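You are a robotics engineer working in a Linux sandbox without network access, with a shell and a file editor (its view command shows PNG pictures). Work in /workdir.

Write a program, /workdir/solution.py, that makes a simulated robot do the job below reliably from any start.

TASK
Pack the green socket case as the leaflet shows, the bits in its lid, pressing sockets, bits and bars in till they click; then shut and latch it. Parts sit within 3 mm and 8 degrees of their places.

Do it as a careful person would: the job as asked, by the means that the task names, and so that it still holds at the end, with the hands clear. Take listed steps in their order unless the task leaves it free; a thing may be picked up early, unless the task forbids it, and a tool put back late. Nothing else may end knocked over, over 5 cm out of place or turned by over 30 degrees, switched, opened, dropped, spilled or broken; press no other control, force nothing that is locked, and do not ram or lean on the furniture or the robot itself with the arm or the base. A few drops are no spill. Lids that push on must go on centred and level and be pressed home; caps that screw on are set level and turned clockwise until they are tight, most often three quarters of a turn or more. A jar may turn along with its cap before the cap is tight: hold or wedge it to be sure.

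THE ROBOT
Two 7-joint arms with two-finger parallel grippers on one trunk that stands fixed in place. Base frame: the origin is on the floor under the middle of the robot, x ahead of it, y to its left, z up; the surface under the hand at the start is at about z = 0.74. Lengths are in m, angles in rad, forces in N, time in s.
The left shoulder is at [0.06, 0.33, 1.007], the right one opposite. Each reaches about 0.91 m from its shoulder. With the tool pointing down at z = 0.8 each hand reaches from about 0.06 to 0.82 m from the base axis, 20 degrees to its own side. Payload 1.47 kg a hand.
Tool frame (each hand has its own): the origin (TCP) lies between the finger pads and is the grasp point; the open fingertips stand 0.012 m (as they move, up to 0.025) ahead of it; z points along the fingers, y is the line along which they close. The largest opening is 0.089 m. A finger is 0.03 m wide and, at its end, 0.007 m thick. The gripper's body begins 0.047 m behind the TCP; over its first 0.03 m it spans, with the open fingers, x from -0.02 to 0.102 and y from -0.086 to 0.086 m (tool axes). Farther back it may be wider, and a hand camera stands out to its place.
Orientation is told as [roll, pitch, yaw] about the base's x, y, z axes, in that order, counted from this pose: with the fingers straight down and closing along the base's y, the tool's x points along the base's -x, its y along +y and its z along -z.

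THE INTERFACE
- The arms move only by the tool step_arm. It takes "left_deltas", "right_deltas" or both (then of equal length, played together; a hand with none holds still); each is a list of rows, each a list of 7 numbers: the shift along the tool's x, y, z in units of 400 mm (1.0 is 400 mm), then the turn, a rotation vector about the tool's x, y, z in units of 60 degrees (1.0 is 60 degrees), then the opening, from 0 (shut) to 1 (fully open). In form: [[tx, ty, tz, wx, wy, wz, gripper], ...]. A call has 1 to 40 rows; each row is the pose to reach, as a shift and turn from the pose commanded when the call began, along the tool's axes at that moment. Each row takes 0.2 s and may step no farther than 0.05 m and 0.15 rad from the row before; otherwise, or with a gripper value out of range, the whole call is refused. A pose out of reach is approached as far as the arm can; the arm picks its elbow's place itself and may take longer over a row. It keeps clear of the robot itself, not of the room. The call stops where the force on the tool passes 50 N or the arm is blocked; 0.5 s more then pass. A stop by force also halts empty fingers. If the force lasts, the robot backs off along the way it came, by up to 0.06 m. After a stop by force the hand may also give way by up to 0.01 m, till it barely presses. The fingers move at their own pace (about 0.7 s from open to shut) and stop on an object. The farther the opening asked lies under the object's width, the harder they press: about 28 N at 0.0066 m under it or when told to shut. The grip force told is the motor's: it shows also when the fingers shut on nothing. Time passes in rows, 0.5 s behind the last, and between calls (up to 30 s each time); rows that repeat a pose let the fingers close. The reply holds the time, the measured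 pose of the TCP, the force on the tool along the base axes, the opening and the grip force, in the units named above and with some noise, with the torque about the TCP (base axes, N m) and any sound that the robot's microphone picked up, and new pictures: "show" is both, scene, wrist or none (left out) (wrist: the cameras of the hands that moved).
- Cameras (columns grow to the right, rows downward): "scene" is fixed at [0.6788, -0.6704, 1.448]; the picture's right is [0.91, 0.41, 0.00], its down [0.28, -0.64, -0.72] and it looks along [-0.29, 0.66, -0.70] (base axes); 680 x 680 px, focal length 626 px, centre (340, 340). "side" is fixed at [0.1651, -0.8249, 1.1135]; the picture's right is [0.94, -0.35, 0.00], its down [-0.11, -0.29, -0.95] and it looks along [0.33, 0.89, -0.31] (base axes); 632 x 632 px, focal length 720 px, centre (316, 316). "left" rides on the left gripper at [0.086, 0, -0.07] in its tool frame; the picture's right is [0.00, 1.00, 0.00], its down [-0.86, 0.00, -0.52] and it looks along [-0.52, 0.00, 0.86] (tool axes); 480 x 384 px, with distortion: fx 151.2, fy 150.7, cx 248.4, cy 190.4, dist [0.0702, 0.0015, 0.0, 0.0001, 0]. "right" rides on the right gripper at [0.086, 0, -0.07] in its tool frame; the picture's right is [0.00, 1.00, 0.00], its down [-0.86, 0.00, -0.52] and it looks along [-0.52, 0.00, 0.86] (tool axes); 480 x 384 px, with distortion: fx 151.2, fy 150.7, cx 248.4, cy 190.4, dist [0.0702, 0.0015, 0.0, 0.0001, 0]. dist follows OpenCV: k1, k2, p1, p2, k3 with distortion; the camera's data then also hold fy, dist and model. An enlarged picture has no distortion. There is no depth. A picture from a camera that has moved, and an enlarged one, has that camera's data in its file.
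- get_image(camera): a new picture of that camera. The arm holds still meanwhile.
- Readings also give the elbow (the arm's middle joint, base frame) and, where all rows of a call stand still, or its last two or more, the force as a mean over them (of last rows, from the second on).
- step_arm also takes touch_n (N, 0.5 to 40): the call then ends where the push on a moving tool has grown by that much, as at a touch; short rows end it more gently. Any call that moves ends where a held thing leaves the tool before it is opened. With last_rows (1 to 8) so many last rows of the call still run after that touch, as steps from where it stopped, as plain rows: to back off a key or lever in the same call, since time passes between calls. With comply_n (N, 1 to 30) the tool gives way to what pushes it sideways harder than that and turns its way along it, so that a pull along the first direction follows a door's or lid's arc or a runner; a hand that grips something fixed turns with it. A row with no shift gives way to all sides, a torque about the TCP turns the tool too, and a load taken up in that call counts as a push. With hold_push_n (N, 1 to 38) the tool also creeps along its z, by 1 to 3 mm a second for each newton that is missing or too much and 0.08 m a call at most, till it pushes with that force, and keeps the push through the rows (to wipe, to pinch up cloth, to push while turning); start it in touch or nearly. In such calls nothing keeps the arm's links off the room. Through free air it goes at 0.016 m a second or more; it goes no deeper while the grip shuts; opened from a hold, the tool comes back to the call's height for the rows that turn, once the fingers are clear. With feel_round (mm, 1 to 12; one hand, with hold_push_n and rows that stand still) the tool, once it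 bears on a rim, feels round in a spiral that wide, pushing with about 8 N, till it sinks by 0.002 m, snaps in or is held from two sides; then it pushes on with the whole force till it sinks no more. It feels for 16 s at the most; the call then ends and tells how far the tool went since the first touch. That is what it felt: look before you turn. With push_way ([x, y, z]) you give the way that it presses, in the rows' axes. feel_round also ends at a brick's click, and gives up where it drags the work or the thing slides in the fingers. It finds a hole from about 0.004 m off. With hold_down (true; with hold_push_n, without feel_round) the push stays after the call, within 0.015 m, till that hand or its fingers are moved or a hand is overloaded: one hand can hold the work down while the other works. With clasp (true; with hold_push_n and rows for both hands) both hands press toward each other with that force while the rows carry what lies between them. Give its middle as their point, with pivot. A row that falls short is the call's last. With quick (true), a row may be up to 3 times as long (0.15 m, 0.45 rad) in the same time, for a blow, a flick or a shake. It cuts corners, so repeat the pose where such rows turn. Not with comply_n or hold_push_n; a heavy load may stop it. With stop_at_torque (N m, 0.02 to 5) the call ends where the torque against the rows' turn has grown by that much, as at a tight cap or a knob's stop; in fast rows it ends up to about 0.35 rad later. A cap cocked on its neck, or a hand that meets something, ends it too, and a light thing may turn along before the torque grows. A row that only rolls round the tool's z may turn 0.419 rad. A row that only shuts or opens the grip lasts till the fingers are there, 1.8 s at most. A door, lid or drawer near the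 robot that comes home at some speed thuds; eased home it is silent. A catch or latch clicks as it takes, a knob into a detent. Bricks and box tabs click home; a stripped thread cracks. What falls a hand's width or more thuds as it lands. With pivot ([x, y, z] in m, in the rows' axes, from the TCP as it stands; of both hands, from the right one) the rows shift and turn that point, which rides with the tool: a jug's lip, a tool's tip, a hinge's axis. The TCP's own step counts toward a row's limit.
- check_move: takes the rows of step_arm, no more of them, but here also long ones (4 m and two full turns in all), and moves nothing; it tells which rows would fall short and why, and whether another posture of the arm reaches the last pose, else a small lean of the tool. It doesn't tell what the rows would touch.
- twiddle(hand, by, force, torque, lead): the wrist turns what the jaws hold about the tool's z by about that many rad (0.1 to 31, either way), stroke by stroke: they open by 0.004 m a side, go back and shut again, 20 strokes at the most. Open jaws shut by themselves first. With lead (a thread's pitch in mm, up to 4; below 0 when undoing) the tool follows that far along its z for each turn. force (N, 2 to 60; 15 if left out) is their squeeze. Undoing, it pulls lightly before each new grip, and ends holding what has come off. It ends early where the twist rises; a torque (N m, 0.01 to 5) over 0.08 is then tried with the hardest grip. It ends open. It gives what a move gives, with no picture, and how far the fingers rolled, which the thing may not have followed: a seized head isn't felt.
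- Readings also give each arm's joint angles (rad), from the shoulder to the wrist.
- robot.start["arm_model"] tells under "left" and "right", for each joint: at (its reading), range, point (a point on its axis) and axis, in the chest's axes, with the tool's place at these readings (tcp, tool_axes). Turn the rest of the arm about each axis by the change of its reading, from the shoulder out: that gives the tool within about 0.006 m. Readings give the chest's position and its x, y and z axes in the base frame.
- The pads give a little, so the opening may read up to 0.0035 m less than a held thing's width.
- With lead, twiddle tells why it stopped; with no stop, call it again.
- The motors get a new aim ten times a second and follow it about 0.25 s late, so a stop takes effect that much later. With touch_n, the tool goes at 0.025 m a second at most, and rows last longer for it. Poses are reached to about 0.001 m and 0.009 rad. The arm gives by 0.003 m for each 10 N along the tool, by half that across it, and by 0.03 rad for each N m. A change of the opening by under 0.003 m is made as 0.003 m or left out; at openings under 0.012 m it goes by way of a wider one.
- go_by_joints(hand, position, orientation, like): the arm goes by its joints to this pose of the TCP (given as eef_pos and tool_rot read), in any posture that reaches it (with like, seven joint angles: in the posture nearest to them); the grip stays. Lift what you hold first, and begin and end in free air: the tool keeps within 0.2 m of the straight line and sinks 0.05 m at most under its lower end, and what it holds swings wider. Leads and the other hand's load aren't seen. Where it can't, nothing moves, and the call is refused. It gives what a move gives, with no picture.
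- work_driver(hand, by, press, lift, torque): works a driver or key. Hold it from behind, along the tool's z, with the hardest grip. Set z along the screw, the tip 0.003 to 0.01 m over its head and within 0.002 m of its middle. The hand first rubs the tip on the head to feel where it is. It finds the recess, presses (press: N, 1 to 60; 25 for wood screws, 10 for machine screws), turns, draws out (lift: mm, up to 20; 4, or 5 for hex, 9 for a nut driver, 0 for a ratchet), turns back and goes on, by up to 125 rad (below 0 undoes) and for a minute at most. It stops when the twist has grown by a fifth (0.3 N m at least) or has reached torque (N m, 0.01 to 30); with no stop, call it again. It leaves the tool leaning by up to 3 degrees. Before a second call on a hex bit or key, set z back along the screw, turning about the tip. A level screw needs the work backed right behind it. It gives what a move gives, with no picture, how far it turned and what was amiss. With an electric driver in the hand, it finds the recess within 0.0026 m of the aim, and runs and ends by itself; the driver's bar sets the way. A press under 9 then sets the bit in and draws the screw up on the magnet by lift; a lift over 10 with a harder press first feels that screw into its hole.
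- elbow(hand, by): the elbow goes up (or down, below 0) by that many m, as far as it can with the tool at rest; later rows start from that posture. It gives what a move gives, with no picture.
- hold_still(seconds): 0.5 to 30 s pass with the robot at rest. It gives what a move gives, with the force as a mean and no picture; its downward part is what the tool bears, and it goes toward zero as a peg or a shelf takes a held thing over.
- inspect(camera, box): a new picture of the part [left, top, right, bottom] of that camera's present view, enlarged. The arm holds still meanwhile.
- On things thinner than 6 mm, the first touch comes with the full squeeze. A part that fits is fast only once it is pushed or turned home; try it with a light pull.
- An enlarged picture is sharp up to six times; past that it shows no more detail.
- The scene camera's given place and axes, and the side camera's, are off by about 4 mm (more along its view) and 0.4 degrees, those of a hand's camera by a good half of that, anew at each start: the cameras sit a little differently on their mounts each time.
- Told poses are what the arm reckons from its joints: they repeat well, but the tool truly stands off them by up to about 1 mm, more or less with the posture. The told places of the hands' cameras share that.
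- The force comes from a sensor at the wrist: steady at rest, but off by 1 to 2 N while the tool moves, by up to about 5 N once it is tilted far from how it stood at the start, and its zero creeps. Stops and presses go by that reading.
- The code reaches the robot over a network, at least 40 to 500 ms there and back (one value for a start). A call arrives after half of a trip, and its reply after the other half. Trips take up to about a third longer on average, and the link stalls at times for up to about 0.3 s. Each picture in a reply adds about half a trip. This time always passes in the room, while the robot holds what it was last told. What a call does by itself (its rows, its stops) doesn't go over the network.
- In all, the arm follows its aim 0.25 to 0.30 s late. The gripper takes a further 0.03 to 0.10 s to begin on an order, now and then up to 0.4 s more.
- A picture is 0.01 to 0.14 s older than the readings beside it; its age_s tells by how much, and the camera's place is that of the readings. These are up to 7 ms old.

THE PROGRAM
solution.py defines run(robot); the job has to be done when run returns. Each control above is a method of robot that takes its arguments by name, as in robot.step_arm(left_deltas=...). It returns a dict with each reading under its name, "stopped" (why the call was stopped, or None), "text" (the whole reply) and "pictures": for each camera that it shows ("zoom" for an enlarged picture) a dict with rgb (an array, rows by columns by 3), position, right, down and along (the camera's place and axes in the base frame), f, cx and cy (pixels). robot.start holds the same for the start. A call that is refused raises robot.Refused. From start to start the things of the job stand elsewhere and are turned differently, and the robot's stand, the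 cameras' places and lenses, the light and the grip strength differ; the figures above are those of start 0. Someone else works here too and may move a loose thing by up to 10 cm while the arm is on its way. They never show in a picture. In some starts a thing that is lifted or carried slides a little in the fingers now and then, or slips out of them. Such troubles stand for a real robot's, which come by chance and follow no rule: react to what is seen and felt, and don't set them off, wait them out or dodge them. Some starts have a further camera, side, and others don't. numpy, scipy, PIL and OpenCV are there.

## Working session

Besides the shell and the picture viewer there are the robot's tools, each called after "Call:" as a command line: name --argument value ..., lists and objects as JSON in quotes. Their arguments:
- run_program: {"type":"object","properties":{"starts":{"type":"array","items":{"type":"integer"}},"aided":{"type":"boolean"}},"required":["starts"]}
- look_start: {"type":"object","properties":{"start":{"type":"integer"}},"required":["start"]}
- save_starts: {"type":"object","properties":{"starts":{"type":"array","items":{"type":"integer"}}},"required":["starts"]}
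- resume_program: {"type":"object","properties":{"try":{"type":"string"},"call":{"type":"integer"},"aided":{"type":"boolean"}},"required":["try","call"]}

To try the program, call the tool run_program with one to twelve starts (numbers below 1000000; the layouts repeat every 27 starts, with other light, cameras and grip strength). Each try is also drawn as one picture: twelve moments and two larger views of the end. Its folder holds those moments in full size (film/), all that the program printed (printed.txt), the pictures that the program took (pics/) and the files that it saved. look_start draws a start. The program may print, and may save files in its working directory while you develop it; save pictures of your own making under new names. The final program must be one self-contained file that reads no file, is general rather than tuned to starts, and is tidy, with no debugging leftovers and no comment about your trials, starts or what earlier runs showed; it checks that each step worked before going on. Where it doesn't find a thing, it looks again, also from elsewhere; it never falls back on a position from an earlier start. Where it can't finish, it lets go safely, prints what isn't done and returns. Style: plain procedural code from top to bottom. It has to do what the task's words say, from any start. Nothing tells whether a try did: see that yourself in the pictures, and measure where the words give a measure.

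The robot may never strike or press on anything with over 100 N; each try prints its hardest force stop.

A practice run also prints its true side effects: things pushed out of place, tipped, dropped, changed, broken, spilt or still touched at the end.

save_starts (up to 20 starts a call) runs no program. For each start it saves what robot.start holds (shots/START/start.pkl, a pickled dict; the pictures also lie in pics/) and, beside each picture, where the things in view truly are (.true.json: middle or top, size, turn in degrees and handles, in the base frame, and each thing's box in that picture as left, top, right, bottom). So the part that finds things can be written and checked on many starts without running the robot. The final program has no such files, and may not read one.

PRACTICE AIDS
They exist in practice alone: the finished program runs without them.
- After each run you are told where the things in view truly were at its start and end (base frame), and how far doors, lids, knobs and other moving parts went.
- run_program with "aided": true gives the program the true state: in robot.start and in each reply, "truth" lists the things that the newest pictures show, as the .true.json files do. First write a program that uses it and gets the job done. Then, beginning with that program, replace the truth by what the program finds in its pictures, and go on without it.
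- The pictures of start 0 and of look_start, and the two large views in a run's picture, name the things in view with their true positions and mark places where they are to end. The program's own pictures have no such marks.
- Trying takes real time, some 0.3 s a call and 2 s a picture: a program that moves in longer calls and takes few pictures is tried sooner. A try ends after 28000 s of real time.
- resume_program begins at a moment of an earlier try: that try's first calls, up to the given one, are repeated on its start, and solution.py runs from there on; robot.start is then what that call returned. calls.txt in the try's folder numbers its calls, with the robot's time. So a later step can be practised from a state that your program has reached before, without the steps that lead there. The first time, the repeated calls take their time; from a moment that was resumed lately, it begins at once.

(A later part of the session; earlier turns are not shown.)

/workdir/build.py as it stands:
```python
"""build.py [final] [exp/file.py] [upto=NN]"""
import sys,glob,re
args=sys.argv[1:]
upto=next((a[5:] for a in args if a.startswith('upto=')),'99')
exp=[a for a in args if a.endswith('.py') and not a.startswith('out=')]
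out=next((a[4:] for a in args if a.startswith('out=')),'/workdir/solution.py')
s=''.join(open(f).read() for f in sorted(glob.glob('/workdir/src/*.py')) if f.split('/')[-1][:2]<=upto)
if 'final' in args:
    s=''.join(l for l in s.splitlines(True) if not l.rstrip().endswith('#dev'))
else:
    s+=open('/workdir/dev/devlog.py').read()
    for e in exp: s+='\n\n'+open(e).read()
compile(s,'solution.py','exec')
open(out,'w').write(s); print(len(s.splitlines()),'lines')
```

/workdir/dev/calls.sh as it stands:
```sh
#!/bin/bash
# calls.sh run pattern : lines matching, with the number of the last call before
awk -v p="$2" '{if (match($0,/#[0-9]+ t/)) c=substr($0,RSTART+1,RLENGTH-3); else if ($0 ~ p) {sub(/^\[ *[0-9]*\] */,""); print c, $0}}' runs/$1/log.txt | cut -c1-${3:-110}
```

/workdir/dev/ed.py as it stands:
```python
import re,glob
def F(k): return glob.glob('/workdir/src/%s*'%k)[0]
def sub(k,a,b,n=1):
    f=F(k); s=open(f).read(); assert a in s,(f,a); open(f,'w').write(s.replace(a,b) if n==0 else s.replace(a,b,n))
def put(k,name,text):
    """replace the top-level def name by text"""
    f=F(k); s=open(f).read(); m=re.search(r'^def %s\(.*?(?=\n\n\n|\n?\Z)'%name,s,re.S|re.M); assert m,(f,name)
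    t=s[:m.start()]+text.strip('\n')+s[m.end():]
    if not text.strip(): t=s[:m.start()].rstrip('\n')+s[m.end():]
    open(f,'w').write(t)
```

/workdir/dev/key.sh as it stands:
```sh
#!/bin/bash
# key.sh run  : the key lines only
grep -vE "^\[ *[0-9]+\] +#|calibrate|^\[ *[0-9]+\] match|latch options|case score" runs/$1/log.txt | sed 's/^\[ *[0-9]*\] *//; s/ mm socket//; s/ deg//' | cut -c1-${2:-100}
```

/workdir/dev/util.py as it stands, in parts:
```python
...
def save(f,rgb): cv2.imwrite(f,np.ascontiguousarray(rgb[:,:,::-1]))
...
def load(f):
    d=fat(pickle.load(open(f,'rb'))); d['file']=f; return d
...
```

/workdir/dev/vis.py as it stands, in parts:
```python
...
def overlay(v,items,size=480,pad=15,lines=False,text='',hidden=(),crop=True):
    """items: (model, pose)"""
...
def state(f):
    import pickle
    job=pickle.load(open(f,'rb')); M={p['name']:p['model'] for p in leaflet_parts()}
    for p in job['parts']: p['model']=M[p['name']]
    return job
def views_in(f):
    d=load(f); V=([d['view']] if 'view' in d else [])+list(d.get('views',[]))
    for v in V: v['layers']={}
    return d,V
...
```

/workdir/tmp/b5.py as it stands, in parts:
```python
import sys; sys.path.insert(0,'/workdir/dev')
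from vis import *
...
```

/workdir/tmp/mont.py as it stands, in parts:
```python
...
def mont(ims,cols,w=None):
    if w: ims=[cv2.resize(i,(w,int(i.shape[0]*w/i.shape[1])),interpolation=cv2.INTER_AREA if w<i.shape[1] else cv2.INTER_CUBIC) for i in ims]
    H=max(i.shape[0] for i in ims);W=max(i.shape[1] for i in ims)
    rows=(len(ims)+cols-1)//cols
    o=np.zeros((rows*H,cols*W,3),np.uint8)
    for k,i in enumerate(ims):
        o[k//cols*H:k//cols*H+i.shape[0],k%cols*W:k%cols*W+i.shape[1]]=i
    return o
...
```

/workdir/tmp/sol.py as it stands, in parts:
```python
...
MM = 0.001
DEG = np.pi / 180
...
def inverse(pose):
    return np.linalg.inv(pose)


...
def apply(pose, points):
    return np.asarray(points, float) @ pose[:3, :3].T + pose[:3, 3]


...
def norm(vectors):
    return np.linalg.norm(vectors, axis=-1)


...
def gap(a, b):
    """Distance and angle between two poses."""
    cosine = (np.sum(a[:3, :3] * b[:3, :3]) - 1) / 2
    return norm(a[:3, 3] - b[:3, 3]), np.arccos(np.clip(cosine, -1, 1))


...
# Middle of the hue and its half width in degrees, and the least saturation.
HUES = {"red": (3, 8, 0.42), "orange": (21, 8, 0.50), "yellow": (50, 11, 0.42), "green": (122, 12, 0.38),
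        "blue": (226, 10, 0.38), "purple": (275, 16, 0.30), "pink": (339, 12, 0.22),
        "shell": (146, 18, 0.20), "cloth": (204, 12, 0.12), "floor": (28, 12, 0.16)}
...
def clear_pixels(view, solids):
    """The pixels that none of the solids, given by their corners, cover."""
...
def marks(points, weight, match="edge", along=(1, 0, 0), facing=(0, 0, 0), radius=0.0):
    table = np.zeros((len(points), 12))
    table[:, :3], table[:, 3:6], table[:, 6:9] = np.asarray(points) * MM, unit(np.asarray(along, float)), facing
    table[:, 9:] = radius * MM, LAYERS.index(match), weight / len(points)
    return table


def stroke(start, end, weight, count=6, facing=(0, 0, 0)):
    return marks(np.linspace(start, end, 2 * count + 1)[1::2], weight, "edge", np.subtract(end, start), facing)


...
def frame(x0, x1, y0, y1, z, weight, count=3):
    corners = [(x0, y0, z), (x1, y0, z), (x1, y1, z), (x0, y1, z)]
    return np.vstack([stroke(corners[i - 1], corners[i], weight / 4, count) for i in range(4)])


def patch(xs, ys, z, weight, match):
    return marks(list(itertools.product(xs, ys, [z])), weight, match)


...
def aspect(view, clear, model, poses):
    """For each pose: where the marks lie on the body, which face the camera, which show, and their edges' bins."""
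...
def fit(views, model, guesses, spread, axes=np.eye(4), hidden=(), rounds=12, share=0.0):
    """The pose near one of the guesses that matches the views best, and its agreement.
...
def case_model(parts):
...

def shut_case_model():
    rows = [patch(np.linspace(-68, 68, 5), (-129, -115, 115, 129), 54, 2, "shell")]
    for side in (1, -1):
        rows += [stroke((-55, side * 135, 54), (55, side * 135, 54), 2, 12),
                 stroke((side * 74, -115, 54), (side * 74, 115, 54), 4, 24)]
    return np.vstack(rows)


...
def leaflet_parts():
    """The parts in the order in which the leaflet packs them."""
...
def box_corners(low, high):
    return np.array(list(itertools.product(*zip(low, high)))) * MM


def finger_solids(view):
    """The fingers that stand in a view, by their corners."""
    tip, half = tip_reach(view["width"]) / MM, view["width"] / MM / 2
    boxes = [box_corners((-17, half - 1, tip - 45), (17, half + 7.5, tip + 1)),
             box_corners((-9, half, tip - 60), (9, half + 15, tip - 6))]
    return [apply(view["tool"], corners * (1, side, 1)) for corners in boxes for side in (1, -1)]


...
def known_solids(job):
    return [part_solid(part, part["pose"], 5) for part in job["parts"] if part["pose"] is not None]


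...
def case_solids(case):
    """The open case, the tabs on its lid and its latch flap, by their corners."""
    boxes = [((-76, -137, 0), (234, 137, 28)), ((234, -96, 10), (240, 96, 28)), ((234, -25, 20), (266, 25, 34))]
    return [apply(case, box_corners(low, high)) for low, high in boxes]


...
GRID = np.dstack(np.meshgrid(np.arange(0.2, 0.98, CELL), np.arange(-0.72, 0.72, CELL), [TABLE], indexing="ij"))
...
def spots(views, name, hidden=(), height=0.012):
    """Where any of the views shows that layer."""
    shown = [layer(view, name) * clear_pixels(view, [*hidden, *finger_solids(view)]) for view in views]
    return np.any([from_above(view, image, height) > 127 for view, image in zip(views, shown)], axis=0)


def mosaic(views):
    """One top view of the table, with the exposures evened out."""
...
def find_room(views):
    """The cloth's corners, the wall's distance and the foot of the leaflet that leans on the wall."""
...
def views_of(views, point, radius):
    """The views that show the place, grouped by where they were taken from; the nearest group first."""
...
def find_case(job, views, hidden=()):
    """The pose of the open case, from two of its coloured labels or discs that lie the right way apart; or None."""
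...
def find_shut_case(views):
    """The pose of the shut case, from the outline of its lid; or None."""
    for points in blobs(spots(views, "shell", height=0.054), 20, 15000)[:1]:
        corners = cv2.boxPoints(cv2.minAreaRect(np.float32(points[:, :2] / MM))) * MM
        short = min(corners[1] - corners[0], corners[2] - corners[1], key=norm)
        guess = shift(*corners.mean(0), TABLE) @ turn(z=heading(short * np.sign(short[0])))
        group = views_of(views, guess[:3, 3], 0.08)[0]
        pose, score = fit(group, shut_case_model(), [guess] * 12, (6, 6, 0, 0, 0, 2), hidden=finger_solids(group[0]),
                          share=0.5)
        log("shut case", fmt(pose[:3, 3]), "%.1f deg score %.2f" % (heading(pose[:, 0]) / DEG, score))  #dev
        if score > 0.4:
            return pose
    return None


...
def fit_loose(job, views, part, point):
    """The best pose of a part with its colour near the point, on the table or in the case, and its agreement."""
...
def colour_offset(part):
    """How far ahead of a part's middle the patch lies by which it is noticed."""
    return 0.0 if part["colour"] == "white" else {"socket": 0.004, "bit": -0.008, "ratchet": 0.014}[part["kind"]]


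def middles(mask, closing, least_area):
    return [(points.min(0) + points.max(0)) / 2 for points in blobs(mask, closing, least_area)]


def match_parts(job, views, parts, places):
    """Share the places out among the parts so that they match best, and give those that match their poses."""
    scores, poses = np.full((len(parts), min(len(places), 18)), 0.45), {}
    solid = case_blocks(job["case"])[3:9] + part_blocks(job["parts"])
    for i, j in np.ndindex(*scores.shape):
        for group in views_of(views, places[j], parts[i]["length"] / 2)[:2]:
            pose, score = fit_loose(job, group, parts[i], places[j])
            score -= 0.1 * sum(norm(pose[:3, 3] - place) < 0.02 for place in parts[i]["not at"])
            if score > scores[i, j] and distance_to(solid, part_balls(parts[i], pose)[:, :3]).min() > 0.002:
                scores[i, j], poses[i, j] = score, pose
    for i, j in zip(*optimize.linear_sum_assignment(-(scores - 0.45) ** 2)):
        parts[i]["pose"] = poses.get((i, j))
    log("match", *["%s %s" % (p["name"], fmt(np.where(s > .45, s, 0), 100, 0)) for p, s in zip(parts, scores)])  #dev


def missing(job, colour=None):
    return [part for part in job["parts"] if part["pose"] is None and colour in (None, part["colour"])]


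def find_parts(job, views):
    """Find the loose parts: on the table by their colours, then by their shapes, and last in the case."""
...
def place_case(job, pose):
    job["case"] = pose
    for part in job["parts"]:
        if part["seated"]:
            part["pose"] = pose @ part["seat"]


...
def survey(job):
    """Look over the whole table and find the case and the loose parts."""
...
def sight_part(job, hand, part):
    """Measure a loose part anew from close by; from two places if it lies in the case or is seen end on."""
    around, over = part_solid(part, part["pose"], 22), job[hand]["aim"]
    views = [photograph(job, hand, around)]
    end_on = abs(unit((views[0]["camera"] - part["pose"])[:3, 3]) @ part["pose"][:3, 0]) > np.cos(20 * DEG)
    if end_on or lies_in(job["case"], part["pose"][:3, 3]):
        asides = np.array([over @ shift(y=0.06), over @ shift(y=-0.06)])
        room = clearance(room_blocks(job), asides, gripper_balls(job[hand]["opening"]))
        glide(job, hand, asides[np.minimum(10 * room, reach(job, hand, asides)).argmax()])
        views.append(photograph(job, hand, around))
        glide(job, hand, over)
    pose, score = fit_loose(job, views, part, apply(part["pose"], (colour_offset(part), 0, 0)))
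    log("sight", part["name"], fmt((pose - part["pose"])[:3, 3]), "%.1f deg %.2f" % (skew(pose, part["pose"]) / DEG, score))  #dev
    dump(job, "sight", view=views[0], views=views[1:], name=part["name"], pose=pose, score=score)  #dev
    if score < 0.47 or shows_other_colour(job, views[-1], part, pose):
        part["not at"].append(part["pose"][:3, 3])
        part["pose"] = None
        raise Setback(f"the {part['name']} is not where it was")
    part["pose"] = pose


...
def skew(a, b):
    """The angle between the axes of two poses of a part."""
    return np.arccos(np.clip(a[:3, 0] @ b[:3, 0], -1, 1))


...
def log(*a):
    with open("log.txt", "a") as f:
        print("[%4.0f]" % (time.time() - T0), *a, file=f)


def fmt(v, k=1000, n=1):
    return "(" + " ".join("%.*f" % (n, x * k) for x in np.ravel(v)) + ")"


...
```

```bash
cd /workdir; cat > tmp/e6.py <<'E'
import sys; sys.path.insert(0,'/workdir/dev')
from ed import *
put('40','shut_case_model','''
def shut_case_model():
    """The green top of the lid and its yellow and black label."""
    return np.vstack([frame(-36, 36, -75, 75, 54.5, 8, 10), stroke((-10, -70, 54.5), (-10, 70, 54.5), 2, 10),
                      patch((-7, 33), np.linspace(-71, 71, 6), 54.5, 1.5, "yellow"),
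                      patch(np.linspace(-60, 60, 5), (-120, -80, 80, 120), 54, 2, "shell")])
''')
sub('45','from the outline of its lid','from its lid and the label on it')
E
python3 tmp/e6.py; cat > tmp/sh3.py <<'E'
import sys; sys.path.insert(0,'/workdir/dev')
from vis import *
sol.log=lambda *a: print(a[-1],end=' ')
END={135:(442,40),136:(486,54),138:(492,105),139:(486,-14),141:(524,-96),145:(503,76),146:(492,-53),153:(488,-44)}
for f in sorted(glob.glob('/workdir/runs/019*/d*_shut.pkl'))+glob.glob('/workdir/runs/019_start136/d12*survey.pkl'):
    d,V=views_in(f); s=int(f.split('start')[1][:3]); c=find_shut_case(V)
    print(s,fmt(c[:2,3]-np.array(END[s])*MM-(.0018,-.0005)))
E
timeout 200 python3 tmp/sh3.py;  grep "match" runs/019_start139/log.txt | head -12 | cut -c1-420; grep "match" runs/019_start146/log.txt | head -14 | grep bar| cut -c1-420; cat tmp/b5.py
```

```text
2.7 deg score 0.77 135 (1.3 1.3)
0.8 deg score 0.79 136 (1.5 1.0)
0.7 deg score 0.76 136 (1.5 1.0)
-4.0 deg score 0.78 138 (1.4 1.2)
1.9 deg score 0.67 139 (1.5 -0.6)
-6.8 deg score 0.84 141 (1.0 -1.4)
-2.3 deg score 0.74 145 (1.6 0.8)
-2.8 deg score 0.77 146 (3.5 -0.9)
2.8 deg score 0.80 153 (0.7 -0.3)
0.7 deg score 0.80 136 (2.7 1.2)
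[  74] match 10 mm socket (59 0 53) ratchet (0 75 0) red bit (69 0 0)
[  80] match 11 mm socket (61 70) orange bit (75 45)
[  85] match 12 mm socket (61 49) yellow bit (0 70)
[  88] match 13 mm socket (63) green bit (62)
[  94] match 14 mm socket (51 61) blue bit (65 0)
[  99] match 15 mm socket (0 59) purple bit (68 0)
[ 100] match 17 mm socket (65)
[ 120] match 19 mm socket (0 0 50 0 77 0) long bar (64 0 0 0 0 0) short bar (46 60 0 0 0 0) green bit (0 0 48 0 0 0) white bit (0 0 63 0 0 0)
[ 121] match green bit (0 0 0 0 0 0 0 0 0 0)
[ 122] match green bit (0 0 0)
[ 477] match ratchet (74 0) red bit (0 65)
[ 477] match orange bit (73)
[ 122] match 19 mm socket (0 49 0 64 0 0 0) long bar (65 0 0 0 0 0 0) short bar (0 0 65 0 0 0 0) white bit (0 71 0 0 52 0 0)
import sys; sys.path.insert(0,'/workdir/dev')
from vis import *
import os
sol.log=lambda *a:0
ims=[]
for f in sys.argv[1:]:
    f=f'/workdir/runs/{f}_survey.pkl'; n=int(f.split('/')[-1][1:5]); K=sorted(glob.glob(os.path.dirname(f)+'/k*.pkl'))
    job=state([k for k in K if int(k[-8:-4])<n][-1]); d,V=views_in(f)
    if 'room' not in job: job['room']=find_room(V)
    place_case(job,find_case(job,V)); calls=[]
    def spy(job,views,parts,patches):
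        if parts[-1]['colour']=='white': calls.append(patches)
        match_parts(job,views,parts,patches)
    sol.match_parts=spy; find_parts(job,V); print([p['name'] for p in missing(job)])
    top=np.uint8(np.clip(mosaic(V)['rgb'],0,255)); a=top.copy()
    fl=ndimage.binary_dilation(ndimage.binary_opening(spots(V, "floor"), iterations=5), iterations=5)
    a[fl]=a[fl]//2+(100,0,0)
    for i,pts in enumerate(calls[0]):
        ij=np.round((pts[:,:2]-GRID[0,0,:2])/CELL).astype(int); a[ij[:,0],ij[:,1]]=(0,255,0) if i<14 else (0,0,255)
    ims+=[top[::-1,::-1][:,40:-40],a[::-1,::-1][:,40:-40]]
save('/workdir/tmp/s1.png',np.vstack([np.hstack(ims[i:i+2]) for i in range(0,len(ims),2)]))
```

```bash
cd /workdir; cat > tmp/e7.py <<'E'
import sys; sys.path.insert(0,'/workdir/dev')
from ed import *
sub('40','frame(-36, 36, -75, 75, 54.5, 8, 10), stroke((-10, -70, 54.5), (-10, 70, 54.5), 2, 10)','frame(-34, 38, -75, 75, 54.5, 8, 10), stroke((-8, -70, 54.5), (-8, 70, 54.5), 2, 10)')
sub('40','patch((-7, 33)','patch((-5, 35)')
sub('30','"green": (122, 12, 0.38)','"green": (133, 21, 0.28)')
E
python3 tmp/e7.py; bash dev/calls.sh 019_start146 "match.*bar" 300; cat > dev/masks.py <<'E'
"""masks.py RUN/dNNNN ... : survey mosaic with the places tried"""
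import sys; sys.path.insert(0,'/workdir/dev')
from vis import *
import os
sol.log=lambda *a: print(*a) if a[0]=='match' else 0
ims=[]
for f in sys.argv[1:]:
    f=f'/workdir/runs/{f}_survey.pkl'; n=int(f.split('/')[-1][1:5]); K=sorted(glob.glob(os.path.dirname(f)+'/k*.pkl'))
    job=state([k for k in K if int(k[-8:-4])<n][-1]); d,V=views_in(f)
    if 'room' not in job: job['room']=find_room(V)
    place_case(job,find_case(job,V)); masks=[]
    def spy(mask,closing,area):
        if area>200: masks.append(mask)
        return middles(mask,closing,area)
    sol.middles=spy; find_parts(job,V); print([p['name'] for p in missing(job)])
    top=np.uint8(np.clip(mosaic(V)['rgb'],0,255)); a=top.copy()
    for m,c in zip(masks[::-1],[(255,0,0),(0,255,0)][-len(masks):]): a[m]=c
    ims+=[top[::-1,::-1][:,40:-40],a[::-1,::-1][:,40:-40]]
save('/workdir/tmp/s1.png',np.vstack([np.hstack(ims[i:i+2]) for i in range(0,len(ims),2)]))
E
ls runs/019_start146/*survey*; timeout 300 python3 dev/masks.py 019_start146/$(ls runs/019_start146 | grep survey | sed -n 2p | cut -c1-5) | cut -c1-250
```

```text
33 match 19 mm socket (0 49 0 64 0 0 0) long bar (65 0 0 0 0 0 0) short bar (0 0 65 0 0 0 0) white bit (0 71 0 0 52 0 0)
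147 match 19 mm socket (49 0 0 0 54 0) long bar (0 0 0 0 0 0) short bar (0 46 0 78 0 0) white bit (71 0 0 45 0 46)
147 match long bar (0 0 0 0)
147 match long bar (48 0 0 0 0 0 0 0 0 0 0 0 0 0 0 0 0)
549 match long bar (56 0 0 0 0 53) short bar (0 0 0 65 0 46) white bit (0 0 64 0 0 55)
runs/019_start146/d0040_survey.pkl
runs/019_start146/d0154_survey.pkl
runs/019_start146/d0556_survey.pkl
match ratchet (0 79) red bit (69 0)
match 11 mm socket (59 64) orange bit (76 0)
match 12 mm socket (54 77) yellow bit (77 50)
match 13 mm socket (61 58) green bit (77 0)
match 14 mm socket (58 66) blue bit (76 0)
match 15 mm socket (63 50) purple bit (0 71)
match 17 mm socket (61)
match 19 mm socket (49 0 0 0 54 0) long bar (0 0 0 0 0 0) short bar (0 46 0 78 0 0) white bit (71 0 0 45 0 46)
match long bar (0 0 0 0)
match long bar (48 0 0 0 0 0 0 0 0 0 0 0 0 0 0 0 0)
[]
```

View /workdir/tmp/s1.png

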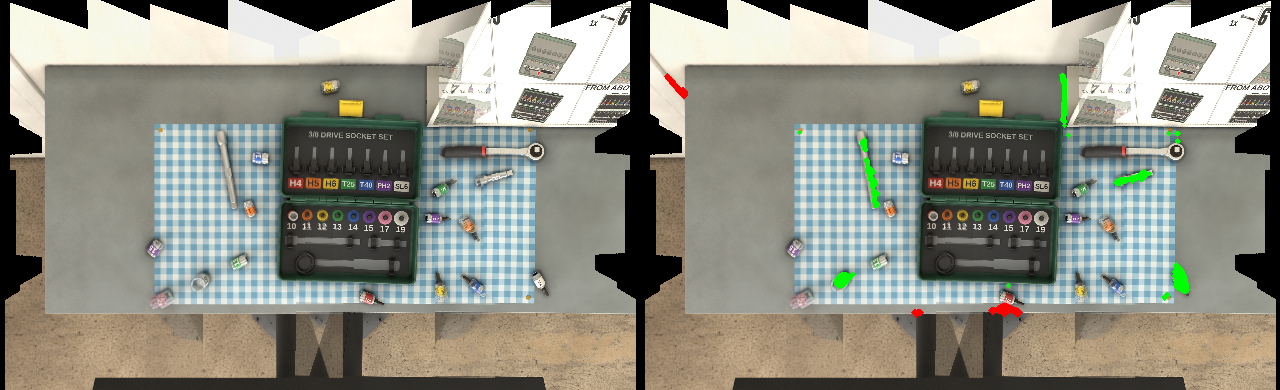

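```bash
cd /workdir; cat > tmp/b6.py <<'E'
import sys; sys.path.insert(0,'/workdir/dev')
from vis import *
import os
sol.log=lambda *a:0
ims=[]
for run in sorted(glob.glob('/workdir/runs/019*')):
    S={}
    for f in sorted(glob.glob(run+'/d*_sight.pkl')):
        d=load(f)
        if d['name'] in ('long bar','short bar') and d['score']>.55 and d['name'] not in S: S[d['name']]=(int(f.split('/')[-1][1:5]),d['pose'])
    for f in sorted(glob.glob(run+'/d*_survey.pkl'))[:3]:
        n=int(f.split('/')[-1][1:5]); K=sorted(glob.glob(run+'/k*.pkl')); job=state([k for k in K if int(k[-8:-4])>n][0]); d,V=views_in(f); out=[]
        for p in job['parts'][8:10]:
            if S[p['name']][0]<n: continue
            T=S[p['name']][1]
            for g in views_of(V,T[:3,3],p['length']/2)[:2]:
                hid=[s for v in g for s in finger_solids(v)]
                q,s=fit(g,p['model'],[T]*8,(3,3,0,0,0,2),hidden=hid,share=.8); q2,s2=fit_loose(job,g,p,T[:3,3]+.004*T[:3,0])
                out+=['%.2f/%.2f(%.0f,%.0f)'%(s*1.2,s2,gap(q2,T)[0]*1000,skew(q2,T)/DEG)]
                if p['name']=='long bar' and s*1.2<.56: ims.append(overlay(max(g,key=lambda v:aspect(v,clear_pixels(v,()),p['model'],q[None])[2].sum()),[(p['model'],q)],320,lines=True,text=f[-26:-11]+' %.2f'%(s*1.2)))
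            out+=['|']
        print(f[-26:-11],*out)
save('/workdir/tmp/s1.png',mont(ims[:8],4,320))
E
timeout 550 python3 tmp/b6.py
```

```text
_start135/d0040 0.66/0.66(2,0) 0.66/0.66(2,0) | 0.64/0.63(1,0) 0.27/0.32(7,167) |
_start136/d0039 0.70/0.70(3,1) 0.75/0.75(1,0) | 0.68/0.68(0,0) 0.58/0.57(2,0) |
_start136/d0169 0.70/0.70(4,1) 0.72/0.72(1,0) | 0.44/0.46(7,173) 0.74/0.74(1,0) |
_start136/d0219 0.74/0.73(0,0) 0.66/0.66(1,2) | 0.61/0.61(1,2) 0.54/0.61(5,173) |
_start138/d0040 0.68/0.67(3,0) | 0.74/0.74(1,0) |
_start139/d0040 0.67/0.66(3,0) 0.13/0.21(4,177) | 0.61/0.60(4,1) 0.57/0.56(3,173) |
_start139/d0253 0.68/0.67(2,0) 0.06/0.09(16,173) | 0.46/0.45(4,0) 0.68/0.67(4,0) |
_start139/d0321 0.60/0.59(3,0) 0.06/0.15(2,177) | 0.58/0.58(4,2) 0.52/0.65(3,172) |
_start141/d0040 0.72/0.71(1,0) 0.46/0.46(3,0) | 0.59/0.59(2,0) 0.71/0.70(1,1) |
_start141/d0391 0.68/0.67(1,0) 0.45/0.45(2,0) | 0.64/0.63(0,0) 0.75/0.75(1,0) |
_start145/d0040 0.75/0.75(0,0) | 0.63/0.63(2,0) |
_start145/d0650
_start146/d0040 0.65/0.65(2,3) | 0.66/0.66(3,2) |
_start146/d0154 0.61/0.61(1,4) | 0.78/0.78(2,1) |
_start146/d0556 0.56/0.56(1,0) | 0.66/0.65(3,0) 0.31/0.33(2,5) |
_start153/d0040 0.70/0.69(0,0) | 0.70/0.69(1,1) 0.67/0.66(0,1) |
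```

View /workdir/tmp/s1.png

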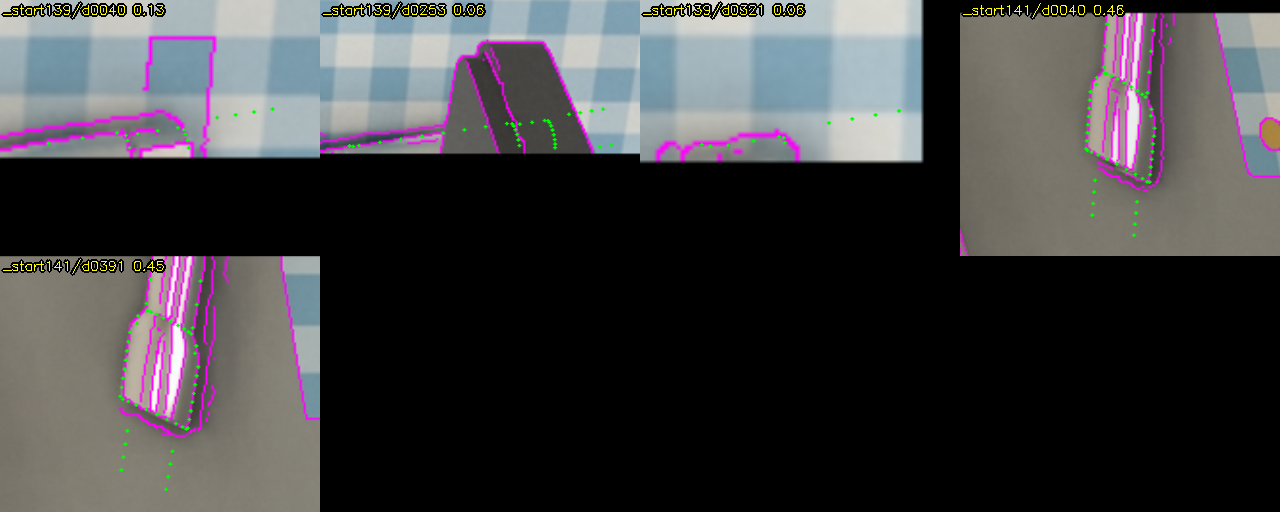

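```bash
cd /workdir; cat > tmp/e8.py <<'E'
import sys; sys.path.insert(0,'/workdir/dev')
from ed import *
put('45','find_parts','''
def merged(places, more):
    """The places, and those of the further ones that lie apart from them."""
    for place in more:
        places = places if any(norm((place - each)[:2]) < 0.018 for each in places) else [*places, place]
    return places


def find_parts(job, views):
    """Find the loose parts: on the table by their colours, then by their shapes, and last in the case."""
    room, shell = job["room"], case_solids(job["case"])
    last_seen = {part["name"]: colour_spot(part) for part in job["parts"] if part["pose"] is not None}
    for part in job["parts"]:
        part["pose"] = part["pose"] if part["seated"] else None
    low, high = room["cloth"]
    table = (GRID[..., 0] > low[0] - 0.04) & (GRID[..., 0] < room["wall"] - 0.005)
    if room["leaflet"]:
        table &= (GRID[..., 0] < room["leaflet"][0] - 0.014) | (GRID[..., 1] > room["leaflet"][1] + 0.02)
    undecided = []
    for colour in HUES:
        parts = missing(job, colour)
        places = middles(spots(views, colour, shell + known_solids(job)) & table, 8, 60) if parts else []
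        match_parts(job, views, parts, places)
        if missing(job, colour):
            undecided += [colour_spot(part) for part in parts if part["pose"] is not None]
            for part in parts:
                part["pose"] = None
    table &= ~ndimage.binary_dilation(ndimage.binary_opening(spots(views, "floor"), iterations=5), iterations=5)
    table &= GRID[..., 0] < room["wall"] - 0.02
    clear_of_edges = table & np.all((GRID > low - (0.008, 0.18, 1)) & (GRID < high + 0.18), axis=2)
    likely = merged(undecided, [last_seen[part["name"]] for part in missing(job) if part["name"] in last_seen])
    for region, thinnest, places in [(clear_of_edges, 2, likely), (table, 3, [])]:
        if missing(job):
            mask = ndimage.binary_closing(spots(views, "busy", shell + known_solids(job)) & region, iterations=2)
            mask = ndimage.binary_opening(ndimage.binary_fill_holes(mask), iterations=thinnest)
            match_parts(job, views, missing(job), merged(places, middles(mask, 4, 220)))
    inside = np.all(np.abs(apply(inverse(job["case"]), GRID) - (0.078, 0, 0)) < (0.153, 0.136, 1), axis=2)
    for part in missing(job):
        hidden = known_solids(job) + (case_walls(job["case"]) if part["colour"] == "green" else [])
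        mask = ndimage.binary_opening(spots(views, part["colour"], hidden, 0.02) & inside)
        match_parts(job, views, [part], middles(mask, 6, 40))
''')
sub('45','''def middles(''','''def colour_spot(part):
    return apply(part["pose"], (colour_offset(part), 0, 0))


def middles(''')
sub('55','fit_loose(job, views, part, apply(part["pose"], (colour_offset(part), 0, 0)))','fit_loose(job, views, part, colour_spot(part))')
sub('45','''    log("match", *''','''    parts and log("match", *''')
open(F('40'),'a').write('''

def case_walls(case):
    across = [((x0, -139, 0), (x1, 139, 29)) for x0, x1 in [(-78, -63), (63, 93), (219, 240)]]
    ends = [((-78, y, 0), (234, y + 15, 29)) for y in (-139, 124)]
    return [apply(case, box_corners(low, high)) for low, high in across + ends]
''')
E
python3 tmp/e8.py; cat > tmp/allsurv.py <<'E'
"""redo all surveys of a run glob; compare with the next good sighting of each part"""
import sys; sys.path.insert(0,'/workdir/dev')
from vis import *
import os,time
sol.log=lambda *a:0
for run in sorted(glob.glob('/workdir/runs/'+sys.argv[1])):
    S=[]
    for f in sorted(glob.glob(run+'/d*_sight.pkl')):
        d=pickle.load(open(f,'rb'))
        if d['score']>.5: S.append((int(f.split('/')[-1][1:5]),d['name'],d['pose']))
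    for f in sorted(glob.glob(run+'/d*_survey.pkl')):
        n=int(f.split('/')[-1][1:5]); K=sorted(glob.glob(run+'/k*.pkl')); job=state([k for k in K if int(k[-8:-4])<n][-1]); d,V=views_in(f); t=time.time()
        if all(p['seated'] for p in job['parts']): continue
        if 'room' not in job: job['room']=find_room(V)
        place_case(job,find_case(job,V)); find_parts(job,V); out=[]
        for p in job['parts']:
            T=[x for m,nm,x in S if m>n and nm==p['name']]
            if p['seated'] or not T: continue
            if p['pose'] is None: out+=[p['name']+' MISSING']
            elif gap(p['pose'],T[0])[0]>.006 or skew(p['pose'],T[0])>.2: out+=['%s %.0fmm %.0fdeg'%(p['name'],gap(p['pose'],T[0])[0]*1000,skew(p['pose'],T[0])/DEG)]
        print(f[-23:-11],'%.0fs'%(time.time()-t),out,flush=True)
E
(timeout 1500 python3 tmp/allsurv.py '019_start13*' > tmp/as1.txt 2>&1 &); sleep 3; timeout 570 python3 tmp/allsurv.py '019_start1[45]*'; cat tmp/as1.txt
```

```text
art141/d0040 24s []
art141/d0391 16s []
art145/d0040 23s []
art145/d0650 8s []
art146/d0040 25s []
art146/d0154 22s ['11 mm socket 9mm 90deg']
art146/d0556 15s ['ratchet 7mm 0deg']
art153/d0040 24s []
art135/d0040 24s []
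art136/d0039 26s []
art136/d0169 23s []
art136/d0219 30s ['short bar 7mm 172deg']
art136/d0389 22s []
art136/d0553 16s ['14 mm socket 2mm 180deg']
art136/d1079 8s []
```

```bash
cd /workdir; cat > tmp/pk1.py <<'E'
import sys; sys.path.insert(0,'/workdir/dev')
from vis import *
ims=[]
for f in sorted(glob.glob('/workdir/runs/'+sys.argv[1]+'/d*_packed.pkl')):
    d,V=views_in(f); P=leaflet_parts()
    for p in P: p['seated']=True
    hid=finger_solids(V[0]); c,s=fit(V,case_model(P[:8]),[d['case']]*6,(2,2,.5,0,0,.7),hidden=hid); out=[]
    for p in P[8:11]+P[-1:]:
        m=p['model'][p['model'][:,11]>0]; q,s=fit(V,m,[c@p['seat']]*8,(1.5,3,0,0,0,1),hidden=hid); out+=[p['name'][:5],fmt((inverse(c)@q-p['seat'])[:2,3]),'%.2f'%s]
    print(f[-20:-11],*out)
    v=max(V[:2],key=lambda v:-v['f']); ims.append(overlay(v,[(marks([(-60,-130,10),(-60,130,10),(60,130,10),(60,-130,10)],1,'dark'),c)],430,pad=0,text=f[-20:-11]))
save('/workdir/tmp/s1.png',mont(ims,3,430))
E
timeout 500 python3 tmp/pk1.py '019*'; tail -n +8 tmp/as1.txt;  bash dev/key.sh 019_start146 | grep -A12 "not where" | head -16
```

```text
135/d0740 long  (-0.4 0.4) 0.63 short (-0.1 -0.4) 0.61 ratch (0.9 -0.9) 0.67 white (-0.0 0.0) 0.00
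136/d1180 long  (-0.6 -0.3) 0.65 short (-0.2 -0.2) 0.63 ratch (0.2 2.0) 0.72 white (0.0 0.0) 0.00
138/d0780 long  (-0.5 0.1) 0.62 short (0.4 0.3) 0.55 ratch (-0.3 -0.1) 0.70 white (0.0 0.0) 0.00
139/d0904 long  (-0.0 -0.6) 0.60 short (-0.1 -0.4) 0.58 ratch (0.1 -1.3) 0.69 white (0.0 0.0) 0.00
141/d0804 long  (-0.2 0.1) 0.70 short (0.3 -0.1) 0.62 ratch (0.6 0.7) 0.76 white (0.0 -0.0) 0.00
145/d0833 long  (0.5 0.2) 0.61 short (-0.1 -0.1) 0.61 ratch (-0.3 -0.1) 0.77 white (0.0 0.0) 0.00
146/d0880 long  (-0.5 -0.1) 0.65 short (0.1 -0.0) 0.61 ratch (0.4 -0.6) 0.75 white (0.0 0.0) 0.00
153/d0775 long  (-0.4 0.4) 0.62 short (-0.0 -0.4) 0.61 ratch (-0.0 0.2) 0.75 white (0.0 0.0) 0.00
art138/d0040 22s []
!!!!! the 11 is not where it was
survey (500.7 -53.5 740.0) []
--- move 11 left (0 0) cost 0.0 seat
sight 11 (4.9 4.1 -6.0) 90.0 0.70
--- move 11 left (-0 55) cost 3.9 (568.0 144.0 755.0)
sight 11 (-0.2 -0.4 0.0) 0.8 0.68
held 11 (-0.5 0.2 0.1) 0.6 0.59
put down at (0.9)
--- move 11 left (0 0) cost 0.0 seat
sight 11 (1.2 1.1 0.0) 0.0 0.63
case (-3.1 1.3 0.6) 0.5 0.75
held 11 (0.3 -0.1 0.2) 0.3 0.72
case (-0.3 -0.0 0.4) 0.1 0.75
--
!!!!! the long bar is not where it was
survey (501.3 -55.3 740.0) []
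```

```bash
cd /workdir; sleep 45; tail -n +9 tmp/as1.txt; python3 build.py
```

```text
art139/d0040 17s []
art139/d0253 12s []
art139/d0321 20s ['short bar 3mm 172deg']
2008 lines
```

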